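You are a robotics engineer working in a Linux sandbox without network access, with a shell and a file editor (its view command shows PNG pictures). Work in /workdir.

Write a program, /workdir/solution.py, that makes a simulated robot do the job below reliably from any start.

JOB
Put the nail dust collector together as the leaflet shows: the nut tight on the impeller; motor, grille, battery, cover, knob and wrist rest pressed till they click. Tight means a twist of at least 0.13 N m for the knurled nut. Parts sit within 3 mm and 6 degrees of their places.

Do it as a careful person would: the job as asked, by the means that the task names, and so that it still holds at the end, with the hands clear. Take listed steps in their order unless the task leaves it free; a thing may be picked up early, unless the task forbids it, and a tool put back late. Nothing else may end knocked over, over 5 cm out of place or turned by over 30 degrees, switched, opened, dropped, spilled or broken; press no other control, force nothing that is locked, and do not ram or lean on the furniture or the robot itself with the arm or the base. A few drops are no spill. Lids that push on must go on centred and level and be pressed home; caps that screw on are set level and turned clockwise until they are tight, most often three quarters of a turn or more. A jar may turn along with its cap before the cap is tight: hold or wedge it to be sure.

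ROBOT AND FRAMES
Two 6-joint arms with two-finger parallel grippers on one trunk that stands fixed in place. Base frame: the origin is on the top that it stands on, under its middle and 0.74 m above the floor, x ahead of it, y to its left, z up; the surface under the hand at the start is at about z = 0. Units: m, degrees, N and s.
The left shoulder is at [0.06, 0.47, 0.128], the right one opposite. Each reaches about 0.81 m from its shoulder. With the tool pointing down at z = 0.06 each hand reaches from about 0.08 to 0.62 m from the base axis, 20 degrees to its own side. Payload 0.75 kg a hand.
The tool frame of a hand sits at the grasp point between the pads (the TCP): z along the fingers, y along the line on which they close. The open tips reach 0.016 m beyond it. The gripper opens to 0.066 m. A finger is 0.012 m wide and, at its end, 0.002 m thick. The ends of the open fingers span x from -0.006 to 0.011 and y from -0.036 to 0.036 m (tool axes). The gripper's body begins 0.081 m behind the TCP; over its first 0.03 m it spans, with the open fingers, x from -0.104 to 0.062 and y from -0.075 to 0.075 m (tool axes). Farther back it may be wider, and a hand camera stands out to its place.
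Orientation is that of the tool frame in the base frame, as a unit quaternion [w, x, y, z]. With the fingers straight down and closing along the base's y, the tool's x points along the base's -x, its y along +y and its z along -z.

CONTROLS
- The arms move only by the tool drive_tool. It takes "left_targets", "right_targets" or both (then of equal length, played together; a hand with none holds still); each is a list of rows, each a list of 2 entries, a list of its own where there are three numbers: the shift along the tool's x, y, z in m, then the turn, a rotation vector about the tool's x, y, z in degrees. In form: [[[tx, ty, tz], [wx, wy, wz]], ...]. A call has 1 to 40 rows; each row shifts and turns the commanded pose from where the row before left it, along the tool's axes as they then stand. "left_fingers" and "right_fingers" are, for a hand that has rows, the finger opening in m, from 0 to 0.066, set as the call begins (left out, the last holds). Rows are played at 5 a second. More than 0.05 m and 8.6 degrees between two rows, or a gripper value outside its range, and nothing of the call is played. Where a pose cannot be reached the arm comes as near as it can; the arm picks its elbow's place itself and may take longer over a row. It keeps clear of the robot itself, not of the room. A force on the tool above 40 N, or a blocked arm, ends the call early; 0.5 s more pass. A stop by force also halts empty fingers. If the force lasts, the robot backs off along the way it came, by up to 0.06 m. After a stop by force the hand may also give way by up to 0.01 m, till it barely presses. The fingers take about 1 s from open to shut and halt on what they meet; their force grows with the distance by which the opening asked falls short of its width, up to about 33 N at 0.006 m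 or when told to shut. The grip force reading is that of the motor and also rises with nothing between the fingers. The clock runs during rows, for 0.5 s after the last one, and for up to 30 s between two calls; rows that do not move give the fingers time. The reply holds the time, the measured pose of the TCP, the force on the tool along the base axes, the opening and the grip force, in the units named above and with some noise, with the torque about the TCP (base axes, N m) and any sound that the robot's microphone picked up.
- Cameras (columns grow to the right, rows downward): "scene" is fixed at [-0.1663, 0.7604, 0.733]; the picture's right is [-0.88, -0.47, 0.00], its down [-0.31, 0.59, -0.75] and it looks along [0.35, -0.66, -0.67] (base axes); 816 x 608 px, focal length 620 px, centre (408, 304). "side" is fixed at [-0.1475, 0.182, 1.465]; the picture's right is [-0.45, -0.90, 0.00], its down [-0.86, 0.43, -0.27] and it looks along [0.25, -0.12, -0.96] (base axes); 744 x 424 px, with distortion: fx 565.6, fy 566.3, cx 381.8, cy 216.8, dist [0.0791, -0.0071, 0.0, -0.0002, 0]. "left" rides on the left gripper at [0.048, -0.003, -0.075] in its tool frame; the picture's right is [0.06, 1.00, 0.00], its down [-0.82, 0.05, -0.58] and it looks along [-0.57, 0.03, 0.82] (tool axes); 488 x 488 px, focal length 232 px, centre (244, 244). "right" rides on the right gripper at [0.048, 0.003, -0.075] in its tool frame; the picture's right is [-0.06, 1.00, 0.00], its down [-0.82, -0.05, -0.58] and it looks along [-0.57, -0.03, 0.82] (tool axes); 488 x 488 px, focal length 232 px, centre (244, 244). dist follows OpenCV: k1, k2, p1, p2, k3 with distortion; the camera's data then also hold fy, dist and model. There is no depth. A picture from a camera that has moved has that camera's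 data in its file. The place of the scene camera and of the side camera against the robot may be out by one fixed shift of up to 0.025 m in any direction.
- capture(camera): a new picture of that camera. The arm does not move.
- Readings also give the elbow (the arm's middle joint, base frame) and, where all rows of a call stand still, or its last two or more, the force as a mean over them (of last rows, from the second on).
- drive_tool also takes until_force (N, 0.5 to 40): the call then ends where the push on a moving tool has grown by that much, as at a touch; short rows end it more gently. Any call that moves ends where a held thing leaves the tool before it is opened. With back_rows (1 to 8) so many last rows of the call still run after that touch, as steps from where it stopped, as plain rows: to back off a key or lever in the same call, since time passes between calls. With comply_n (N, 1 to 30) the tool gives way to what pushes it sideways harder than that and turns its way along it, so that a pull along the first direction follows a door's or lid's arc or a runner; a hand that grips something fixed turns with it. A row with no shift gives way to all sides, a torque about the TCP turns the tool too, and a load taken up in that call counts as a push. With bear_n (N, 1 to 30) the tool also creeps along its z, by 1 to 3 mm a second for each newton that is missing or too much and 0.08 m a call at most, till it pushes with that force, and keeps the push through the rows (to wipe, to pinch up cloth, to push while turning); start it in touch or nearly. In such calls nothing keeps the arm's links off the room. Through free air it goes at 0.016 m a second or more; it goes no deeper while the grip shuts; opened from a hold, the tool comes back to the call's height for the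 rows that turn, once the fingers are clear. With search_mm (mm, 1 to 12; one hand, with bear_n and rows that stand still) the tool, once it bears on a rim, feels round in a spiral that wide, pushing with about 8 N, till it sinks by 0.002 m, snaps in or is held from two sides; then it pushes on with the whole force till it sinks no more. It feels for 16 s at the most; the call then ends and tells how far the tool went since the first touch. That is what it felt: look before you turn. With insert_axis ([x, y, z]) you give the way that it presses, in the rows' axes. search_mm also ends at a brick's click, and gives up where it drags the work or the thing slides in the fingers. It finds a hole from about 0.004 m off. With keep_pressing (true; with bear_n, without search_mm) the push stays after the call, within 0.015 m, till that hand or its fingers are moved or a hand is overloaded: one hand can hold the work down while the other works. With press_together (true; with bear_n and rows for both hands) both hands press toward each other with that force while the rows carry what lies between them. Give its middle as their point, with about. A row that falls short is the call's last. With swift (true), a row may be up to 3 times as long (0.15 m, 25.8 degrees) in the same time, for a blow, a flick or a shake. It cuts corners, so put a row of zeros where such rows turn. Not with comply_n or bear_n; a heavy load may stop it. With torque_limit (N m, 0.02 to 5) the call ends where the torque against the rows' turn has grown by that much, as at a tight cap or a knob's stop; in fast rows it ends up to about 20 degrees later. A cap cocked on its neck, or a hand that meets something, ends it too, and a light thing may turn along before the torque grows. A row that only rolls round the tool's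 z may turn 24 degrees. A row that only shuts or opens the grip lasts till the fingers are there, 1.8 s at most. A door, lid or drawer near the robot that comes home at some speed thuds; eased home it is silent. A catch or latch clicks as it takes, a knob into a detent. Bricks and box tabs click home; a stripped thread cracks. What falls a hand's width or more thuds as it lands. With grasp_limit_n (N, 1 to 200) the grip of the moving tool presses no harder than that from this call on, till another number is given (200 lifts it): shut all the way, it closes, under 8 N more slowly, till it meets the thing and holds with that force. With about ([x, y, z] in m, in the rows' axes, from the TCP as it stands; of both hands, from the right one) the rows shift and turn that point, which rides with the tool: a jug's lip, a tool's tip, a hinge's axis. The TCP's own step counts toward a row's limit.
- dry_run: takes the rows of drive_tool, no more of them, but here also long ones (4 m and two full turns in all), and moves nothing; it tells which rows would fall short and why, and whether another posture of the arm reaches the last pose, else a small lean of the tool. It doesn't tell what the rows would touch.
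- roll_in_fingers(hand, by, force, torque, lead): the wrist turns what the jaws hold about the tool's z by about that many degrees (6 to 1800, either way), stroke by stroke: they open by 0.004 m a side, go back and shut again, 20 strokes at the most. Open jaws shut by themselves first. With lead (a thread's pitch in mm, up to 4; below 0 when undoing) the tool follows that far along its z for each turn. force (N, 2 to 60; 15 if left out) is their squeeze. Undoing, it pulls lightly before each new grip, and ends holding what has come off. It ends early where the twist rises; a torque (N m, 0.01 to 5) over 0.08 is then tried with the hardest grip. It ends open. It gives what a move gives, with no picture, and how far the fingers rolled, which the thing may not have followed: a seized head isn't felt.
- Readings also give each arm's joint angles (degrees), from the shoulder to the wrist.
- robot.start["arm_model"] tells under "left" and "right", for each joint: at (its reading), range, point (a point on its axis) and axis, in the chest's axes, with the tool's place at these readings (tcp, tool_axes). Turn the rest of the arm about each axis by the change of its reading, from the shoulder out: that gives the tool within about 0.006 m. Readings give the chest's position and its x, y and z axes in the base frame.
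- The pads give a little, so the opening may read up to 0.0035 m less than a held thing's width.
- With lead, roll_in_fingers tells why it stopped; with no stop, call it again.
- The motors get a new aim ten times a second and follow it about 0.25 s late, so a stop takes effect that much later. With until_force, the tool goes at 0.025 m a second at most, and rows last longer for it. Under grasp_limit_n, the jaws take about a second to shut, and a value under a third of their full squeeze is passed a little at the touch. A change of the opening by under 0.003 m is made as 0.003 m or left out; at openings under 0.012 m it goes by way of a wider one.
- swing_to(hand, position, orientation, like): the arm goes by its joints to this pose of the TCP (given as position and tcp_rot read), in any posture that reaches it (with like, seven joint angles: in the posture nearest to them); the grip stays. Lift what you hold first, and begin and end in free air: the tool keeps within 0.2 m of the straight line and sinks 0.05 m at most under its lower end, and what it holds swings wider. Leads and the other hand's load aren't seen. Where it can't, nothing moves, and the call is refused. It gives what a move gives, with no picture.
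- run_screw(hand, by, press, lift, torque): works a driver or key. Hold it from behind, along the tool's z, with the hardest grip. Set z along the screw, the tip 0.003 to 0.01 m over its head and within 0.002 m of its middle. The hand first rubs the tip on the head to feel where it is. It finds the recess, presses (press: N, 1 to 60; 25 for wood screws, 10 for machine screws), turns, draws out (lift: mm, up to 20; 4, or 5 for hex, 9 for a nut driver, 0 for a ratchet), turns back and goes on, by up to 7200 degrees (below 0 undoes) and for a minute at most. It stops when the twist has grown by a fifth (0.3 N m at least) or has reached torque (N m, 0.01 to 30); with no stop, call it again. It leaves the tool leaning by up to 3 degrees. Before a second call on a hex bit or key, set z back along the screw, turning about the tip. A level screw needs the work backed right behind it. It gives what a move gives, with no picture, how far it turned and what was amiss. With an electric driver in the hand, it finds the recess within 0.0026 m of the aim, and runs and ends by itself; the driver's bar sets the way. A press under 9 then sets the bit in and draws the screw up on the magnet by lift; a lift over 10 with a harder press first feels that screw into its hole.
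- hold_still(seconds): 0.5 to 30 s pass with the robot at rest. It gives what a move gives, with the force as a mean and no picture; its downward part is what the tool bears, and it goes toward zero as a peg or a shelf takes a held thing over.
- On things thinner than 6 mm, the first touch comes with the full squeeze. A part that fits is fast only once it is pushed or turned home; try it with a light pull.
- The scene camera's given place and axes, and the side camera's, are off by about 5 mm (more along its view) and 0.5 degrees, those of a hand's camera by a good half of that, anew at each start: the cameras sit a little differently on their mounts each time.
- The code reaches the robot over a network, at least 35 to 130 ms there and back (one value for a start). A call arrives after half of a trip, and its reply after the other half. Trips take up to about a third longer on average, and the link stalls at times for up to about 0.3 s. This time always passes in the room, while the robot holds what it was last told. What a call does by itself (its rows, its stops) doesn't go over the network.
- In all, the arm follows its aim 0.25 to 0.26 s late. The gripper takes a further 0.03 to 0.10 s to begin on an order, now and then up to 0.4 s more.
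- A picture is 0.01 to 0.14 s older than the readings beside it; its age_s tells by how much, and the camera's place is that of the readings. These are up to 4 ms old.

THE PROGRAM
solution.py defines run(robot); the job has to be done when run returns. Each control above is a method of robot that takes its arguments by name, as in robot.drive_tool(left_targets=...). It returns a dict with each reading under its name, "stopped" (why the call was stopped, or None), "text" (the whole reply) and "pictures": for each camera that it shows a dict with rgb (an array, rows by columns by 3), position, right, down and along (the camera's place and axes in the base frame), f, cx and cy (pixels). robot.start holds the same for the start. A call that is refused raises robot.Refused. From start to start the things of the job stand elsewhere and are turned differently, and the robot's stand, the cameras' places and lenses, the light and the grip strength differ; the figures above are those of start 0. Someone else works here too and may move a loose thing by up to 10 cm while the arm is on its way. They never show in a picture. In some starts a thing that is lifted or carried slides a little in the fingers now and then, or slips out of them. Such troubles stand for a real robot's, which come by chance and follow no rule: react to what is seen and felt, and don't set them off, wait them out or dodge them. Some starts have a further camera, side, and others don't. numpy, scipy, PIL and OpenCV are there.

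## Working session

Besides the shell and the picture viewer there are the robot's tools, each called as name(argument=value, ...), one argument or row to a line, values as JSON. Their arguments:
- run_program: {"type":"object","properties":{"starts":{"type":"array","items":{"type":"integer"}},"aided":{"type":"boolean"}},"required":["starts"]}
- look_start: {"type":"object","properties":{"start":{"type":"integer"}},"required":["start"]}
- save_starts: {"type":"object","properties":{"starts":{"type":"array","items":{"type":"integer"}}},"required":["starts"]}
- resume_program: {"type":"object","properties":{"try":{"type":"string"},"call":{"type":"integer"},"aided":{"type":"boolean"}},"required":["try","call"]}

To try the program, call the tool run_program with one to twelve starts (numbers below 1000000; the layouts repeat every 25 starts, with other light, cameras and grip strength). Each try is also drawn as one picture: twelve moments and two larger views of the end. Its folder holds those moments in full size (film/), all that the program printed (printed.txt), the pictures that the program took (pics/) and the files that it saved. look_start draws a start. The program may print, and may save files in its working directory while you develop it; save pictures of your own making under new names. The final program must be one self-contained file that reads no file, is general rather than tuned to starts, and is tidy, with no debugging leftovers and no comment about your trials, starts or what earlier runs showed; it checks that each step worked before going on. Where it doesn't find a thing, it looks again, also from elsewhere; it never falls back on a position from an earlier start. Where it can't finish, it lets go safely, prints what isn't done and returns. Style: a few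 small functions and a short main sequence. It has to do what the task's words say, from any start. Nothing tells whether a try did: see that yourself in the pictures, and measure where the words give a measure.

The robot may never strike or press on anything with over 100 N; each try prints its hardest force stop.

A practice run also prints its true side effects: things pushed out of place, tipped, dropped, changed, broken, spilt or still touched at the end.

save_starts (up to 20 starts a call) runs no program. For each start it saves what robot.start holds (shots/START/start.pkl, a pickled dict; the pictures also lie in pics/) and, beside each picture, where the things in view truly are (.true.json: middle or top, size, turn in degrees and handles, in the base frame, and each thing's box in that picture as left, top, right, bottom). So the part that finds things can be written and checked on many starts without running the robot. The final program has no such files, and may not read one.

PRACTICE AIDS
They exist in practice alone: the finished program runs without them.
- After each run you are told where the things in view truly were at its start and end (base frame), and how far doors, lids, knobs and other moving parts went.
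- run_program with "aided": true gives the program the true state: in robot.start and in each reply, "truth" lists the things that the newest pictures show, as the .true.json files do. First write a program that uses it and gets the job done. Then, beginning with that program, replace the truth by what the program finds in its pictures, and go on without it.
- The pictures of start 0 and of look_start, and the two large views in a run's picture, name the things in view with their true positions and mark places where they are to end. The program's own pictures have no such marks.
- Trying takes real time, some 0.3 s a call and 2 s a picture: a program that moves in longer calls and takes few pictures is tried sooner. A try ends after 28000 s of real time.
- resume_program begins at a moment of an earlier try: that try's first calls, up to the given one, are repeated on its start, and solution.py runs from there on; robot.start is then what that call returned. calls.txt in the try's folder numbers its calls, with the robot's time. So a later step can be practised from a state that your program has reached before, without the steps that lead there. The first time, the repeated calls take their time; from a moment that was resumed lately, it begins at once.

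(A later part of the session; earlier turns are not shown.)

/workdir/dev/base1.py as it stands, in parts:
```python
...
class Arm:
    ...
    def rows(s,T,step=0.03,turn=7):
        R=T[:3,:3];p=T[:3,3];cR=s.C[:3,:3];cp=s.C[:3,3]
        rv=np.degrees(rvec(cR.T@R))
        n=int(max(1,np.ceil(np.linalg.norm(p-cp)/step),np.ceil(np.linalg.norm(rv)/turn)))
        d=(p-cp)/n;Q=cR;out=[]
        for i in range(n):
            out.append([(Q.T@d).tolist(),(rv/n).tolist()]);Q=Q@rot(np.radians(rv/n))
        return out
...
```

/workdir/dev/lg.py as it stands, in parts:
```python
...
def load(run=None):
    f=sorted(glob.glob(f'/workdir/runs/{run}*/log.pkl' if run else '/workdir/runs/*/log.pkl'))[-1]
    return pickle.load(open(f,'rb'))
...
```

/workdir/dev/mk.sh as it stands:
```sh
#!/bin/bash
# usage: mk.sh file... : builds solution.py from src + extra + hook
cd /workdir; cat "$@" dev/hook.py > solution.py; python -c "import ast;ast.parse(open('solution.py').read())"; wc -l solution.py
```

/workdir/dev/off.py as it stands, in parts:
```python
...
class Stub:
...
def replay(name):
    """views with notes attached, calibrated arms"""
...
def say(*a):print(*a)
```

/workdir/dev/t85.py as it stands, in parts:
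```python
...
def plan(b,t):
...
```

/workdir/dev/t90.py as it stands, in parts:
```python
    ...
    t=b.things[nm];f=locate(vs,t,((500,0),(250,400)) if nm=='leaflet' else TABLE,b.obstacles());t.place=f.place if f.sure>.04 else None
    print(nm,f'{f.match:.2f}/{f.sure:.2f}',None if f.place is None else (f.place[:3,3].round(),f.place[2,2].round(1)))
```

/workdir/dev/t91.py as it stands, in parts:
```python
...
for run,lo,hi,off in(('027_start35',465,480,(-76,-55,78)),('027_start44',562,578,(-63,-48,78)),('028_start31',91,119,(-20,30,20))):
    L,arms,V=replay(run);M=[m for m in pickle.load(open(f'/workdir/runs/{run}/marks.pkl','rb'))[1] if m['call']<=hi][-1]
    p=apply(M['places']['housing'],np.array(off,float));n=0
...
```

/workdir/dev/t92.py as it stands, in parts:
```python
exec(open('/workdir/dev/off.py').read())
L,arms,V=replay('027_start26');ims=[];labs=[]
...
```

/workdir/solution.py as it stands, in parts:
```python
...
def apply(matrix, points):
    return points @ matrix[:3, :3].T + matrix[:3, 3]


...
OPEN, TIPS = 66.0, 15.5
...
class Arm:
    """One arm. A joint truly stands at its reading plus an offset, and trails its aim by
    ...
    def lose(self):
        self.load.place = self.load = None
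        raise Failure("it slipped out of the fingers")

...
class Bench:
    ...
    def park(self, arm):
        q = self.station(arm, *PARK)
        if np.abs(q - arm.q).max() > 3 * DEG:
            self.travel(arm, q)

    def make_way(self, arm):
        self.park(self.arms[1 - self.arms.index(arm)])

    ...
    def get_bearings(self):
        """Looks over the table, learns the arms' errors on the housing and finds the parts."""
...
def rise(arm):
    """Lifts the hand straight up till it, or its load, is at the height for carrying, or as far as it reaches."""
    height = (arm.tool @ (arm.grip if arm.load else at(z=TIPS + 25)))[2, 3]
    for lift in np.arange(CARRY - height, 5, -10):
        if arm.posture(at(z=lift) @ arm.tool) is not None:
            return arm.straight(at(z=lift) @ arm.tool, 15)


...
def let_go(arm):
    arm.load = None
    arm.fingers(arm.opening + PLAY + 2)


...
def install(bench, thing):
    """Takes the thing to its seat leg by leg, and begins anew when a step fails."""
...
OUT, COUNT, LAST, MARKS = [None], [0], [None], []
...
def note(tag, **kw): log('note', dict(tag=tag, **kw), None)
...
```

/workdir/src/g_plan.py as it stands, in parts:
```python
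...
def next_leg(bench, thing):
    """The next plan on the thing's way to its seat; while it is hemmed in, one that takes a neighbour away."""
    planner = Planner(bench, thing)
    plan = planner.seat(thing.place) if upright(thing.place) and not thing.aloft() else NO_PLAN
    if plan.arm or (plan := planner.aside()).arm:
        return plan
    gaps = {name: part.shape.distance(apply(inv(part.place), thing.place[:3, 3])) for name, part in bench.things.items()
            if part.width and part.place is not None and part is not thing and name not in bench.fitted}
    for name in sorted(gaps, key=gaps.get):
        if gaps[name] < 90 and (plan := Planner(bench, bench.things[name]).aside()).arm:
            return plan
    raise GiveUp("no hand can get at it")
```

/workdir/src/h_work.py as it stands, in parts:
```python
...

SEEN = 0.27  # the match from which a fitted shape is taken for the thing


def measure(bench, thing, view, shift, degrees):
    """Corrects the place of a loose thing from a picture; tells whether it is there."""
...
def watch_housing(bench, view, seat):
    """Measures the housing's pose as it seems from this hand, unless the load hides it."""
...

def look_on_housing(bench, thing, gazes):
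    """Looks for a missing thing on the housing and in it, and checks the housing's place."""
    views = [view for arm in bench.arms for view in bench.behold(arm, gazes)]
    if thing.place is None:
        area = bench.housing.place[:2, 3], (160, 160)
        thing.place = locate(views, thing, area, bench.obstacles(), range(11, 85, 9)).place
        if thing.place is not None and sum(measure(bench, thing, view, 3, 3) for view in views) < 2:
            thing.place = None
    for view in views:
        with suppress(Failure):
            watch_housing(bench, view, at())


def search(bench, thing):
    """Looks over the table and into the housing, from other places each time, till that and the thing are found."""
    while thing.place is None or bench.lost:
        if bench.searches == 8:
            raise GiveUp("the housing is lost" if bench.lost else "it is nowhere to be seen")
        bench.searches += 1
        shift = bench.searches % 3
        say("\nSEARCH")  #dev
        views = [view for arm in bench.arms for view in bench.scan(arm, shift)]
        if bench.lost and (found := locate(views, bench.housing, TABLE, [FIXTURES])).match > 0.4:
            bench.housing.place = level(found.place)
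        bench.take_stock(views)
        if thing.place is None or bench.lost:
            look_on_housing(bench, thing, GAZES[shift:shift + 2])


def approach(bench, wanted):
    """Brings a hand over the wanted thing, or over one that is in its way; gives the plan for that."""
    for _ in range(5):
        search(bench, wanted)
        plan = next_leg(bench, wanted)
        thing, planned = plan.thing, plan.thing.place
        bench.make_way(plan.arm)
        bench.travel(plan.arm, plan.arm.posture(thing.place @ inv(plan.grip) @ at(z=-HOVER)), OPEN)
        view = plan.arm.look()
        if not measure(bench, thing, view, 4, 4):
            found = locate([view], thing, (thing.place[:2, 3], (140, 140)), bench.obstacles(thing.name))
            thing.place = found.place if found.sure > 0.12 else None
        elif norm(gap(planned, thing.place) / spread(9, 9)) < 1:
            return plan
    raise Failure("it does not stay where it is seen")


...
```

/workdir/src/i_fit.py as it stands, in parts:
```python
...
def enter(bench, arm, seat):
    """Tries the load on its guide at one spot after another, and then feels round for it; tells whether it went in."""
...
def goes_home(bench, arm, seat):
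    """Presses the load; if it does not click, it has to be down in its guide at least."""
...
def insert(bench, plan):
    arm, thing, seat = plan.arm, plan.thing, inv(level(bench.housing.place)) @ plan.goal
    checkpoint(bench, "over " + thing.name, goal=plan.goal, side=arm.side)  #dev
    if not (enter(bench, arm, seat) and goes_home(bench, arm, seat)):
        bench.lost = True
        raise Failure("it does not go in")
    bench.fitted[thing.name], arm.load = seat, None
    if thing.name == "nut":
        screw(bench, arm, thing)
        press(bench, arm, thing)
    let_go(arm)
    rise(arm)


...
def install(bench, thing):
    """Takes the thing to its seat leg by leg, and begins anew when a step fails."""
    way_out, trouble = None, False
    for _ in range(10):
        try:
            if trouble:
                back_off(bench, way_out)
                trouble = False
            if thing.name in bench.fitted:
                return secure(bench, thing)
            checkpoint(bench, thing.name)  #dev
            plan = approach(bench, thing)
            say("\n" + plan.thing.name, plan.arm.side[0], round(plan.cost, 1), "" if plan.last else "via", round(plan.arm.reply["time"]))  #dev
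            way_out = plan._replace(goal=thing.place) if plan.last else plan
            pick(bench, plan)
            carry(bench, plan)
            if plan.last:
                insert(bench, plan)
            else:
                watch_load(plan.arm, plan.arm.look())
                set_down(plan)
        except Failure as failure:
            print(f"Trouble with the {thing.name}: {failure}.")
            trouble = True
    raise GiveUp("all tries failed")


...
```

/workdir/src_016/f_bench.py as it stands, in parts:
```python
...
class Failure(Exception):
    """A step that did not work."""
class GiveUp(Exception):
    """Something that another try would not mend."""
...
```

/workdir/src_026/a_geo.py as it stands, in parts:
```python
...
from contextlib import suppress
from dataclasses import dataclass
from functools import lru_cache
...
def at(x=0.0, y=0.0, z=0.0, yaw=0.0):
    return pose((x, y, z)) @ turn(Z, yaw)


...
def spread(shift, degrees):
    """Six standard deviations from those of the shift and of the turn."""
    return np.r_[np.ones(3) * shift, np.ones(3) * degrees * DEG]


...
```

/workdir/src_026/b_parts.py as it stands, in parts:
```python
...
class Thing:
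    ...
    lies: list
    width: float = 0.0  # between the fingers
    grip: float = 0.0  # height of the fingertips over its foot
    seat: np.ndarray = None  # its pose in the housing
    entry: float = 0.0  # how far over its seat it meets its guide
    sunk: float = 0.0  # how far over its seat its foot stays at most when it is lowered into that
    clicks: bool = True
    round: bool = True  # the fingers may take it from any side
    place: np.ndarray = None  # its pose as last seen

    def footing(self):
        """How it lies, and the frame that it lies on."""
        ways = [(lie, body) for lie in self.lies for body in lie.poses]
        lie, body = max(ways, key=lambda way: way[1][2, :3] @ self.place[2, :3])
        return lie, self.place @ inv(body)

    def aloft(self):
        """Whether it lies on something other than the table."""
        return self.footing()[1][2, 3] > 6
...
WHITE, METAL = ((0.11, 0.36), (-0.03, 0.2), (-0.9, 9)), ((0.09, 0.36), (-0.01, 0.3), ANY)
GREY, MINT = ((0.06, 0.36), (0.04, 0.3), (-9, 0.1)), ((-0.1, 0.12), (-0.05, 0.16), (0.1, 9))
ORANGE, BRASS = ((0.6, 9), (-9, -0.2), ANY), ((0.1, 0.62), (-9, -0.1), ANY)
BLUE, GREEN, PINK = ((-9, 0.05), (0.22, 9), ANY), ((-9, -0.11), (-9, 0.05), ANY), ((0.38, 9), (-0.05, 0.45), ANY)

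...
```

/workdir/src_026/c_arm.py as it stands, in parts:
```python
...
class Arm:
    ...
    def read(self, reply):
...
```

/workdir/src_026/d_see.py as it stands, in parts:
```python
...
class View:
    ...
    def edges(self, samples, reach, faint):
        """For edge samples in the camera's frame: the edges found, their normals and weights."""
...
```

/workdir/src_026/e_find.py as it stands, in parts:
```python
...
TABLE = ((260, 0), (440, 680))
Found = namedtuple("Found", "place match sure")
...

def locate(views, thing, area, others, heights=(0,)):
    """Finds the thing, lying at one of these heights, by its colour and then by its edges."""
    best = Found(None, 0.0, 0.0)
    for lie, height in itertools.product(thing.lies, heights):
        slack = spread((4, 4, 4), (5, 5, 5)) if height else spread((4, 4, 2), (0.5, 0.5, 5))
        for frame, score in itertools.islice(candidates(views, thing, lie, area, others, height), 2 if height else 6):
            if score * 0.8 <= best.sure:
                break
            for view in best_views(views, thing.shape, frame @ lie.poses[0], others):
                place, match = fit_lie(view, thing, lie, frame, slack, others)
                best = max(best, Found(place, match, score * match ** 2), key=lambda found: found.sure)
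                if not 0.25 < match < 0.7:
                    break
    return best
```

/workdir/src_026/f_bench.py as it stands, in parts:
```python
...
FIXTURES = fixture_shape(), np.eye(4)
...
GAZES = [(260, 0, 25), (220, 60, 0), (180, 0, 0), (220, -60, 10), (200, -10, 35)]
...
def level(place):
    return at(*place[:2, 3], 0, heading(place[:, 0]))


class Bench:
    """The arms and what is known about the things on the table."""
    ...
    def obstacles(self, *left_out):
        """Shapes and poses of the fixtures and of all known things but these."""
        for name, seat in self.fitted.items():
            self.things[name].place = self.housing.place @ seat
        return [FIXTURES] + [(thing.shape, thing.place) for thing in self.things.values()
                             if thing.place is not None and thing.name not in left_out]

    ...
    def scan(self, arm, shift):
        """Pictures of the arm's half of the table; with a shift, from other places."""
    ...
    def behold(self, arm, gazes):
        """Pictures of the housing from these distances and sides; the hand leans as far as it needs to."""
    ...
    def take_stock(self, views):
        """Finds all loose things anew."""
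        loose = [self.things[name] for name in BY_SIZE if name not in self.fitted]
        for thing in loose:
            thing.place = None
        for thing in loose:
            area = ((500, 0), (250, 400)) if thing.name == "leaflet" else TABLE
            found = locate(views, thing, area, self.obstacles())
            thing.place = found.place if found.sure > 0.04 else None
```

View /workdir/dev/m.png

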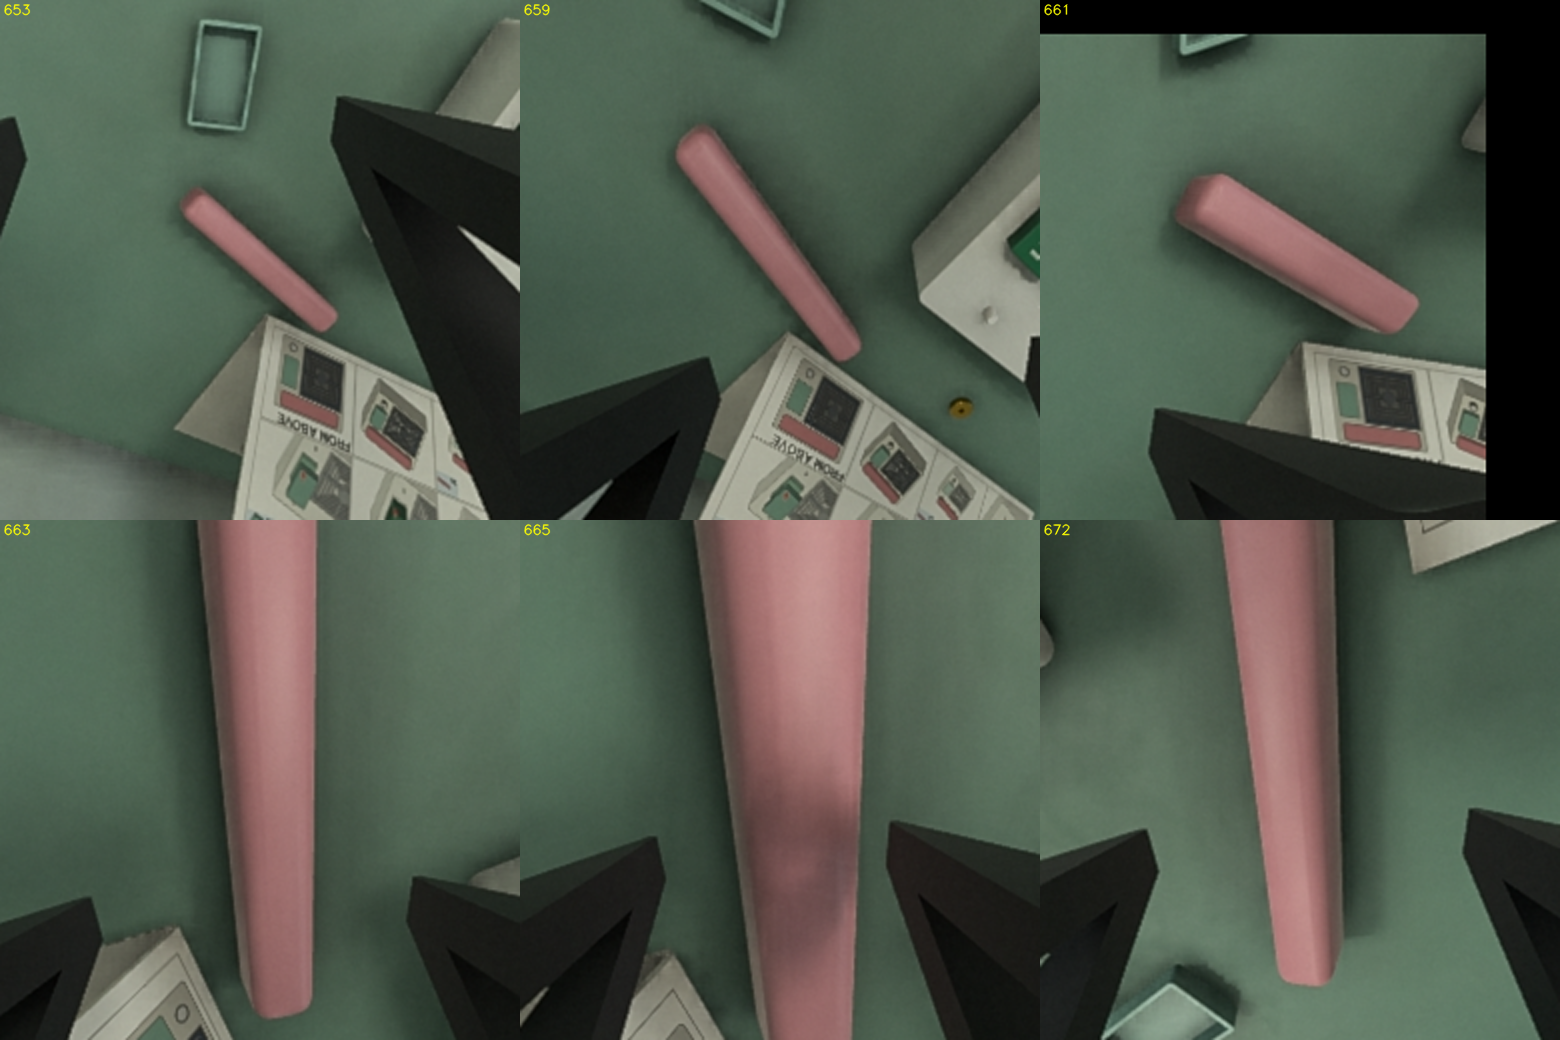

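```bash
cd /workdir && python - <<'E'
def sub(p,a,b):
    s=open(p).read();assert s.count(a)==1,(p,a,s.count(a));open(p,'w').write(s.replace(a,b))
b='src/b_parts.py';e='src/e_find.py';f='src/f_bench.py';g='src/g_plan.py';h='src/h_work.py';i='src/i_fit.py'
sub(b,'''    place: np.ndarray = None  # its pose as last seen
''','''    place: np.ndarray = None  # its pose as last seen
    sure: float = 0.0  # how sure the last search was of that
''')
sub(f,'''            thing.place = found.place if found.sure > 0.04 else None''','''            thing.place, thing.sure = found.place if found.sure > 0.04 else None, found.sure''')
sub(g,'''    raise GiveUp("no hand can get at it")
''','''    thing.place = None
    raise Failure("no hand can get at it")
''')
s=open(h).read();k=s.index('def look_on_housing(');j=s.index('def approach(')
s=s[:k]+'''def look_on_housing(bench, thing, gazes):
    """Looks on the housing and in it for a thing that the table hardly shows, and checks the housing's place."""
    views = [view for arm in bench.arms for view in bench.behold(arm, gazes)]
    if thing.sure < SURE:
        sought = replace(thing, colour=DARK if thing.colour is METAL else thing.colour)
        area, others = (bench.housing.place[:2, 3], (160, 160)), bench.obstacles(thing.name)
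        sought.place, _, sure = locate(views, sought, area, others, range(11, 85, 9))
        if sure > thing.sure and sum(measure(bench, sought, view, 3, 3) for view in views) > 1:
            thing.place = sought.place
    for view in views:
        with suppress(Failure):
            watch_housing(bench, view, at())


def search(bench, thing):
    """Looks over the table and into the housing, from other places each time, till that and the thing are found."""
    while thing.place is None or bench.lost:
        if bench.searches == 6:
            raise GiveUp("the housing is lost" if bench.lost else "it is nowhere within reach")
        bench.searches += 1
        shift = bench.searches % 3
        say("\\nSEARCH")  #dev
        views = [view for arm in bench.arms for view in bench.scan(arm, shift)]
        if bench.lost and (found := locate(views, bench.housing, TABLE, [FIXTURES])).match > 0.4:
            bench.housing.place = level(found.place)
        bench.take_stock(views)
        if thing.sure < SURE or bench.lost:
            look_on_housing(bench, thing, GAZES[shift:shift + 2])


'''+s[j:]
s=s.replace('''SEEN = 0.27  # the match from which a fitted shape is taken for the thing
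''','''SEEN = 0.27  # the match from which a fitted shape is taken for the thing
SURE = 0.1  # a find that is less sure may be something else
''')
open(h,'w').write(s)
sub('src/a_geo.py','from dataclasses import dataclass','from dataclasses import dataclass, replace')
sub(b,'''ORANGE, BRASS =''','''DARK = (0.0, 0.4), (-0.05, 0.35), (-9, -0.25)
ORANGE, BRASS =''')
sub(i,'''    if not (enter(bench, arm, seat) and goes_home(bench, arm, seat)):
        bench.lost = True
        raise Failure("it does not go in")
    bench.fitted[thing.name], arm.load = seat, None
''','''    try:
        if not (enter(bench, arm, seat) and goes_home(bench, arm, seat)):
            bench.lost = True
            raise Failure("it does not go in")
        arm.load = None
    finally:
        if arm.load is None:  # if it has slipped out here, its seat is the first place to look
            bench.fitted[thing.name], thing.place = seat, plan.goal
''')
sub(i,'''    way_out, trouble = None, False
''','''    way_out, trouble, bench.searches = None, False, 0
''')
E
cat > dev/t93.py <<'E'
exec(open('/workdir/dev/off.py').read())
run=sys.argv[1];lo,hi=int(sys.argv[2]),int(sys.argv[3]);nm=sys.argv[4]
L,arms,V=replay(run);r=Stub();r.start=L[0][2];b=Bench(r);b.arms=list(arms.values())
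M=[m for m in pickle.load(open(f'/workdir/runs/{run}/marks.pkl','rb'))[1] if m['call']<=hi][-1]
for a,d in zip(b.arms,M['arms']):a.hue=d['hue']
for k,p in M['places'].items():b.things[k].place=p
b.fitted=M['fitted'];vs=[v for v in V if lo<=v.call<=hi];t=b.things[nm];H=b.housing.place
print([v.call for v in vs])
for top in map(float,sys.argv[5:] or [DARK[2][1]]):
    s=replace(t,colour=(*DARK[:2],(-9,top)) if t.colour is METAL else t.colour);t0=time.time()
    f=locate(vs,s,(H[:2,3],(160,160)),b.obstacles(nm),range(11,85,9))
    s.place=f.place
    print(top,f'{f.match:.2f}/{f.sure:.2f}',f.place is not None and ((inv(H)@f.place)[:3,3].round(1),f.place[2,2].round(2),[measure(b,s,v,3,3) for v in vs]),round(time.time()-t0))
E
python dev/t93.py 028_start31 97 101 motor 0.1 -0.1 -0.25 -0.5; python dev/t93.py 027_start35 468 476 knob -0.1 -0.5
```

```text
[97, 99, 101]
0.1 0.65/0.17 (array([-21.7, -69. ,  67. ]), np.float64(-0.55), [np.True_, False, False]) 23
-0.1 0.55/0.14 (array([-33.7, -45.8,  97.6]), np.float64(-0.49), [np.True_, False, False]) 22
-0.25 0.64/0.14 (array([-22.3,  32.2,  11. ]), np.float64(1.0), [np.True_, np.True_, np.True_]) 20
-0.5 0.56/0.08 (array([-19.6, -70.3,  66. ]), np.float64(-0.53), [np.True_, False, False]) 19
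[470, 472, 475]
-0.1 0.65/0.27 (array([-74.4, -54.1,  72.3]), np.float64(1.0), [np.True_, np.True_, np.True_]) 2
-0.5 0.65/0.23 (array([-74.4, -54.1,  72.3]), np.float64(1.0), [np.True_, np.True_, np.True_]) 1
```

```bash
cd /workdir && python - <<'E'
def sub(p,a,b):
    s=open(p).read();assert s.count(a)==1,(p,a,s.count(a));open(p,'w').write(s.replace(a,b))
e='src/e_find.py';h='src/h_work.py'
sub(e,'''def locate(views, thing, area, others, heights=(0,)):
    """Finds the thing, lying at one of these heights, by its colour and then by its edges."""
    best = Found(None, 0.0, 0.0)
    for lie, height in itertools.product(thing.lies, heights):
        slack = spread((4, 4, 4), (5, 5, 5)) if height else spread((4, 4, 2), (0.5, 0.5, 5))
''','''def locate(views, thing, area, others, height=0):
    """Finds the thing, lying at about this height, by its colour and then by its edges."""
    best = Found(None, 0.0, 0.0)
    slack = spread(4, 5) if height else spread((4, 4, 2), (0.5, 0.5, 5))
    for lie in thing.lies:
''')
sub(h,'''    if thing.sure < SURE:
        sought = replace(thing, colour=DARK if thing.colour is METAL else thing.colour)
        area, others = (bench.housing.place[:2, 3], (160, 160)), bench.obstacles(thing.name)
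        sought.place, _, sure = locate(views, sought, area, others, range(11, 85, 9))
        if sure > thing.sure and sum(measure(bench, sought, view, 3, 3) for view in views) > 1:
            thing.place = sought.place
''','''    sought = replace(thing, colour=DARK if thing.colour is METAL else thing.colour)
    area, others = (bench.housing.place[:2, 3], (160, 160)), bench.obstacles(thing.name)
    for height in range(11, 85, 9) if thing.sure < SURE else ():
        sought.place, _, sure = locate(views, sought, area, others, height)
        if sure > thing.sure and sum(measure(bench, sought, view, 3, 3) for view in views) > len(views) / 2:
            thing.place, thing.sure = sought.place, sure
''')
sub('src/b_parts.py','(-9, -0.25)\nORANGE','(-9, -0.2)\nORANGE')
E
cat > dev/t93.py <<'E'
exec(open('/workdir/dev/off.py').read())
run=sys.argv[1];lo,hi=int(sys.argv[2]),int(sys.argv[3]);nm=sys.argv[4]
L,arms,V=replay(run);r=Stub();r.start=L[0][2];b=Bench(r);b.arms=list(arms.values())
M=[m for m in pickle.load(open(f'/workdir/runs/{run}/marks.pkl','rb'))[1] if m['call']<=hi][-1]
for a,d in zip(b.arms,M['arms']):a.hue=d['hue']
for k,p in M['places'].items():b.things[k].place=p
b.fitted=M['fitted'];vs=[v for v in V if lo<=v.call<=hi];t=b.things[nm];H=b.housing.place
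print([v.call for v in vs])
s=replace(t,colour=DARK if t.colour is METAL else t.colour);t0=time.time()
for h in range(11,85,9):
    f=locate(vs,s,(H[:2,3],(160,160)),b.obstacles(nm),h)
    s.place=f.place
    print(h,f'{f.match:.2f}/{f.sure:.2f}',f.place is not None and ((inv(H)@f.place)[:3,3].round(1),float(f.place[2,2].round(2)),[int(measure(b,s,v,3,3)) for v in vs],(inv(H)@s.place)[:3,3].round(1)),round(time.time()-t0))
E
python dev/t93.py 028_start31 97 101 motor; python dev/t93.py 027_start34 287 294 filter
```

```text
[97, 99, 101]
11 0.64/0.15 (array([-22.3,  32.2,  11. ]), 1.0, [1, 1, 1], array([-21.3,  32.4,  11. ])) 1
20 0.00/0.00 False 2
29 0.45/0.06 (array([-63.6,  10.9,  46. ]), -0.6, [1, 0, 1], array([-66.9,  13. ,  40.4])) 6
38 0.52/0.07 (array([-26.2,  49.3,  32.6]), 1.0, [1, 1, 1], array([-26.3,  47.1,  29.2])) 10
47 0.56/0.14 (array([-19.6, -70.3,  66. ]), -0.53, [1, 0, 0], array([-23.9, -71. ,  65.6])) 13
56 0.52/0.11 (array([-23.5, -64.2,  82.5]), -0.54, [1, 0, 0], array([-23.7, -63.9,  82.7])) 16
65 0.54/0.12 (array([-28.2, -55.2,  89.7]), -0.48, [1, 0, 0], array([-28.4, -54.9,  89.9])) 19
74 0.38/0.06 (array([ 11.2, -54.6,  68.7]), 0.96, [0, 0, 1], array([ 10.7, -54.8,  69.1])) 21
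83 0.45/0.08 (array([-39.9, -40.3, 106.3]), -0.55, [1, 0, 0], array([-40.1, -40.3, 106.2])) 25
[287, 289, 292, 294]
11 0.59/0.04 (array([-83.9, 106.3,   2.9]), 0.98, [0, 1, 1, 1], array([-84.9, 106.3,  -0.1])) 1
20 0.22/0.01 (array([-73.7, 140.3,  15.2]), 1.0, [0, 1, 1, 0], array([-64.8, 133.8,  14.6])) 2
29 0.37/0.03 (array([-66.1, 129.7,  27.6]), 1.0, [0, 1, 1, 0], array([-57.8, 128.7,  27.1])) 3
38 0.45/0.03 (array([-58.9,  29. ,  43.4]), 1.0, [1, 1, 1, 1], array([-64.9,  39.4,  52.5])) 5
47 0.59/0.05 (array([-56.6,  70.2,  51. ]), 1.0, [1, 1, 1, 1], array([-59.8,  67.5,  50.4])) 6
56 0.64/0.08 (array([-57.7,  34.6,  66.9]), 1.0, [1, 1, 1, 1], array([-58.6,  34.5,  69.4])) 8
65 0.90/0.40 (array([-58.4,  32.7,  69.9]), 1.0, [1, 1, 1, 1], array([-58.6,  34.5,  69.4])) 10
74 0.90/0.48 (array([-58.4,  32.7,  69.9]), 1.0, [1, 1, 1, 1], array([-58.6,  34.5,  69.4])) 11
83 0.90/0.32 (array([-58.4,  32.7,  69.9]), 1.0, [1, 1, 1, 1], array([-58.6,  34.5,  69.4])) 12
```

```bash
cd /workdir && cat > dev/x_drop.py <<'E'


# dev: lets parts fall on their way, to practise the recovery
DROP = dict(rng=None, names=[], armed=False, late=0)
_carry, _drive = carry, Arm.drive
def carry(bench, plan, opening=None):
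    bench.make_way(plan.arm)
    load = plan.arm.load
    go = bool(load and plan.last and load.name in DROP['names'])
    if go: DROP['names'].remove(load.name)
    DROP['armed'] = go and DROP['rng'].random() < 0.75
    late = go and not DROP['armed']
    try: _carry(bench, plan, opening)
    finally: DROP['armed'] = False
    DROP['late'] = int(DROP['rng'].integers(1, 4)) if late else 0
def drive(self, rows, opening=None, squeeze=200, pushing=False, **options):
    if DROP['late'] and self.load and len(rows) > 5:
        DROP['late'] -= 1
        DROP['armed'] = not DROP['late']
    if DROP['armed'] and self.load and len(rows) > 5:
        DROP['armed'] = False
        k = int(DROP['rng'].integers(max(1, len(rows) // 3 - 2), len(rows) - 3))
        _drive(self, rows[:k])
        _drive(self, rows[k:k + 3], self.opening + 12)
        say('\nDROP', self.load.name, COUNT[0], apply(self.tool, TIPS * Z).round())
        self.aim = self.q.copy()
        self.lose()
    return _drive(self, rows, opening, squeeze, pushing, **options)
Arm.drive = drive
def run(robot):
    bench = Bench(robot)
    DROP['rng'] = rng = np.random.default_rng(int(robot.start['pictures']['left']['rgb'].sum()))
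    DROP['names'] = ['motor', 'grille', 'grille', 'rest', 'rest']
    bench.get_bearings()
    note("cal", o=[a.offset for a in bench.arms], m=[a.mount for a in bench.arms], H=bench.housing.place)
    for name in 'motor', 'grille', 'rest':
        try:
            install(bench, bench.things[name])
        except (Failure, GiveUp, robot.Refused) as failure:
            print(f"Not done: {name} ({failure}).")
            bench.lost = False
            for arm in bench.arms:
                arm.heard = ""
                with suppress(Failure, robot.Refused):
                    let_go(arm); rise(arm); bench.park(arm)
    for arm in bench.arms:
        bench.park(arm)
E
dev/mk.sh src/[a-i]*.py dev/x_drop.py; sed -i 's/if bench.searches == 6:/if bench.searches == 3:/' solution.py
```

```text
1645 solution.py
```

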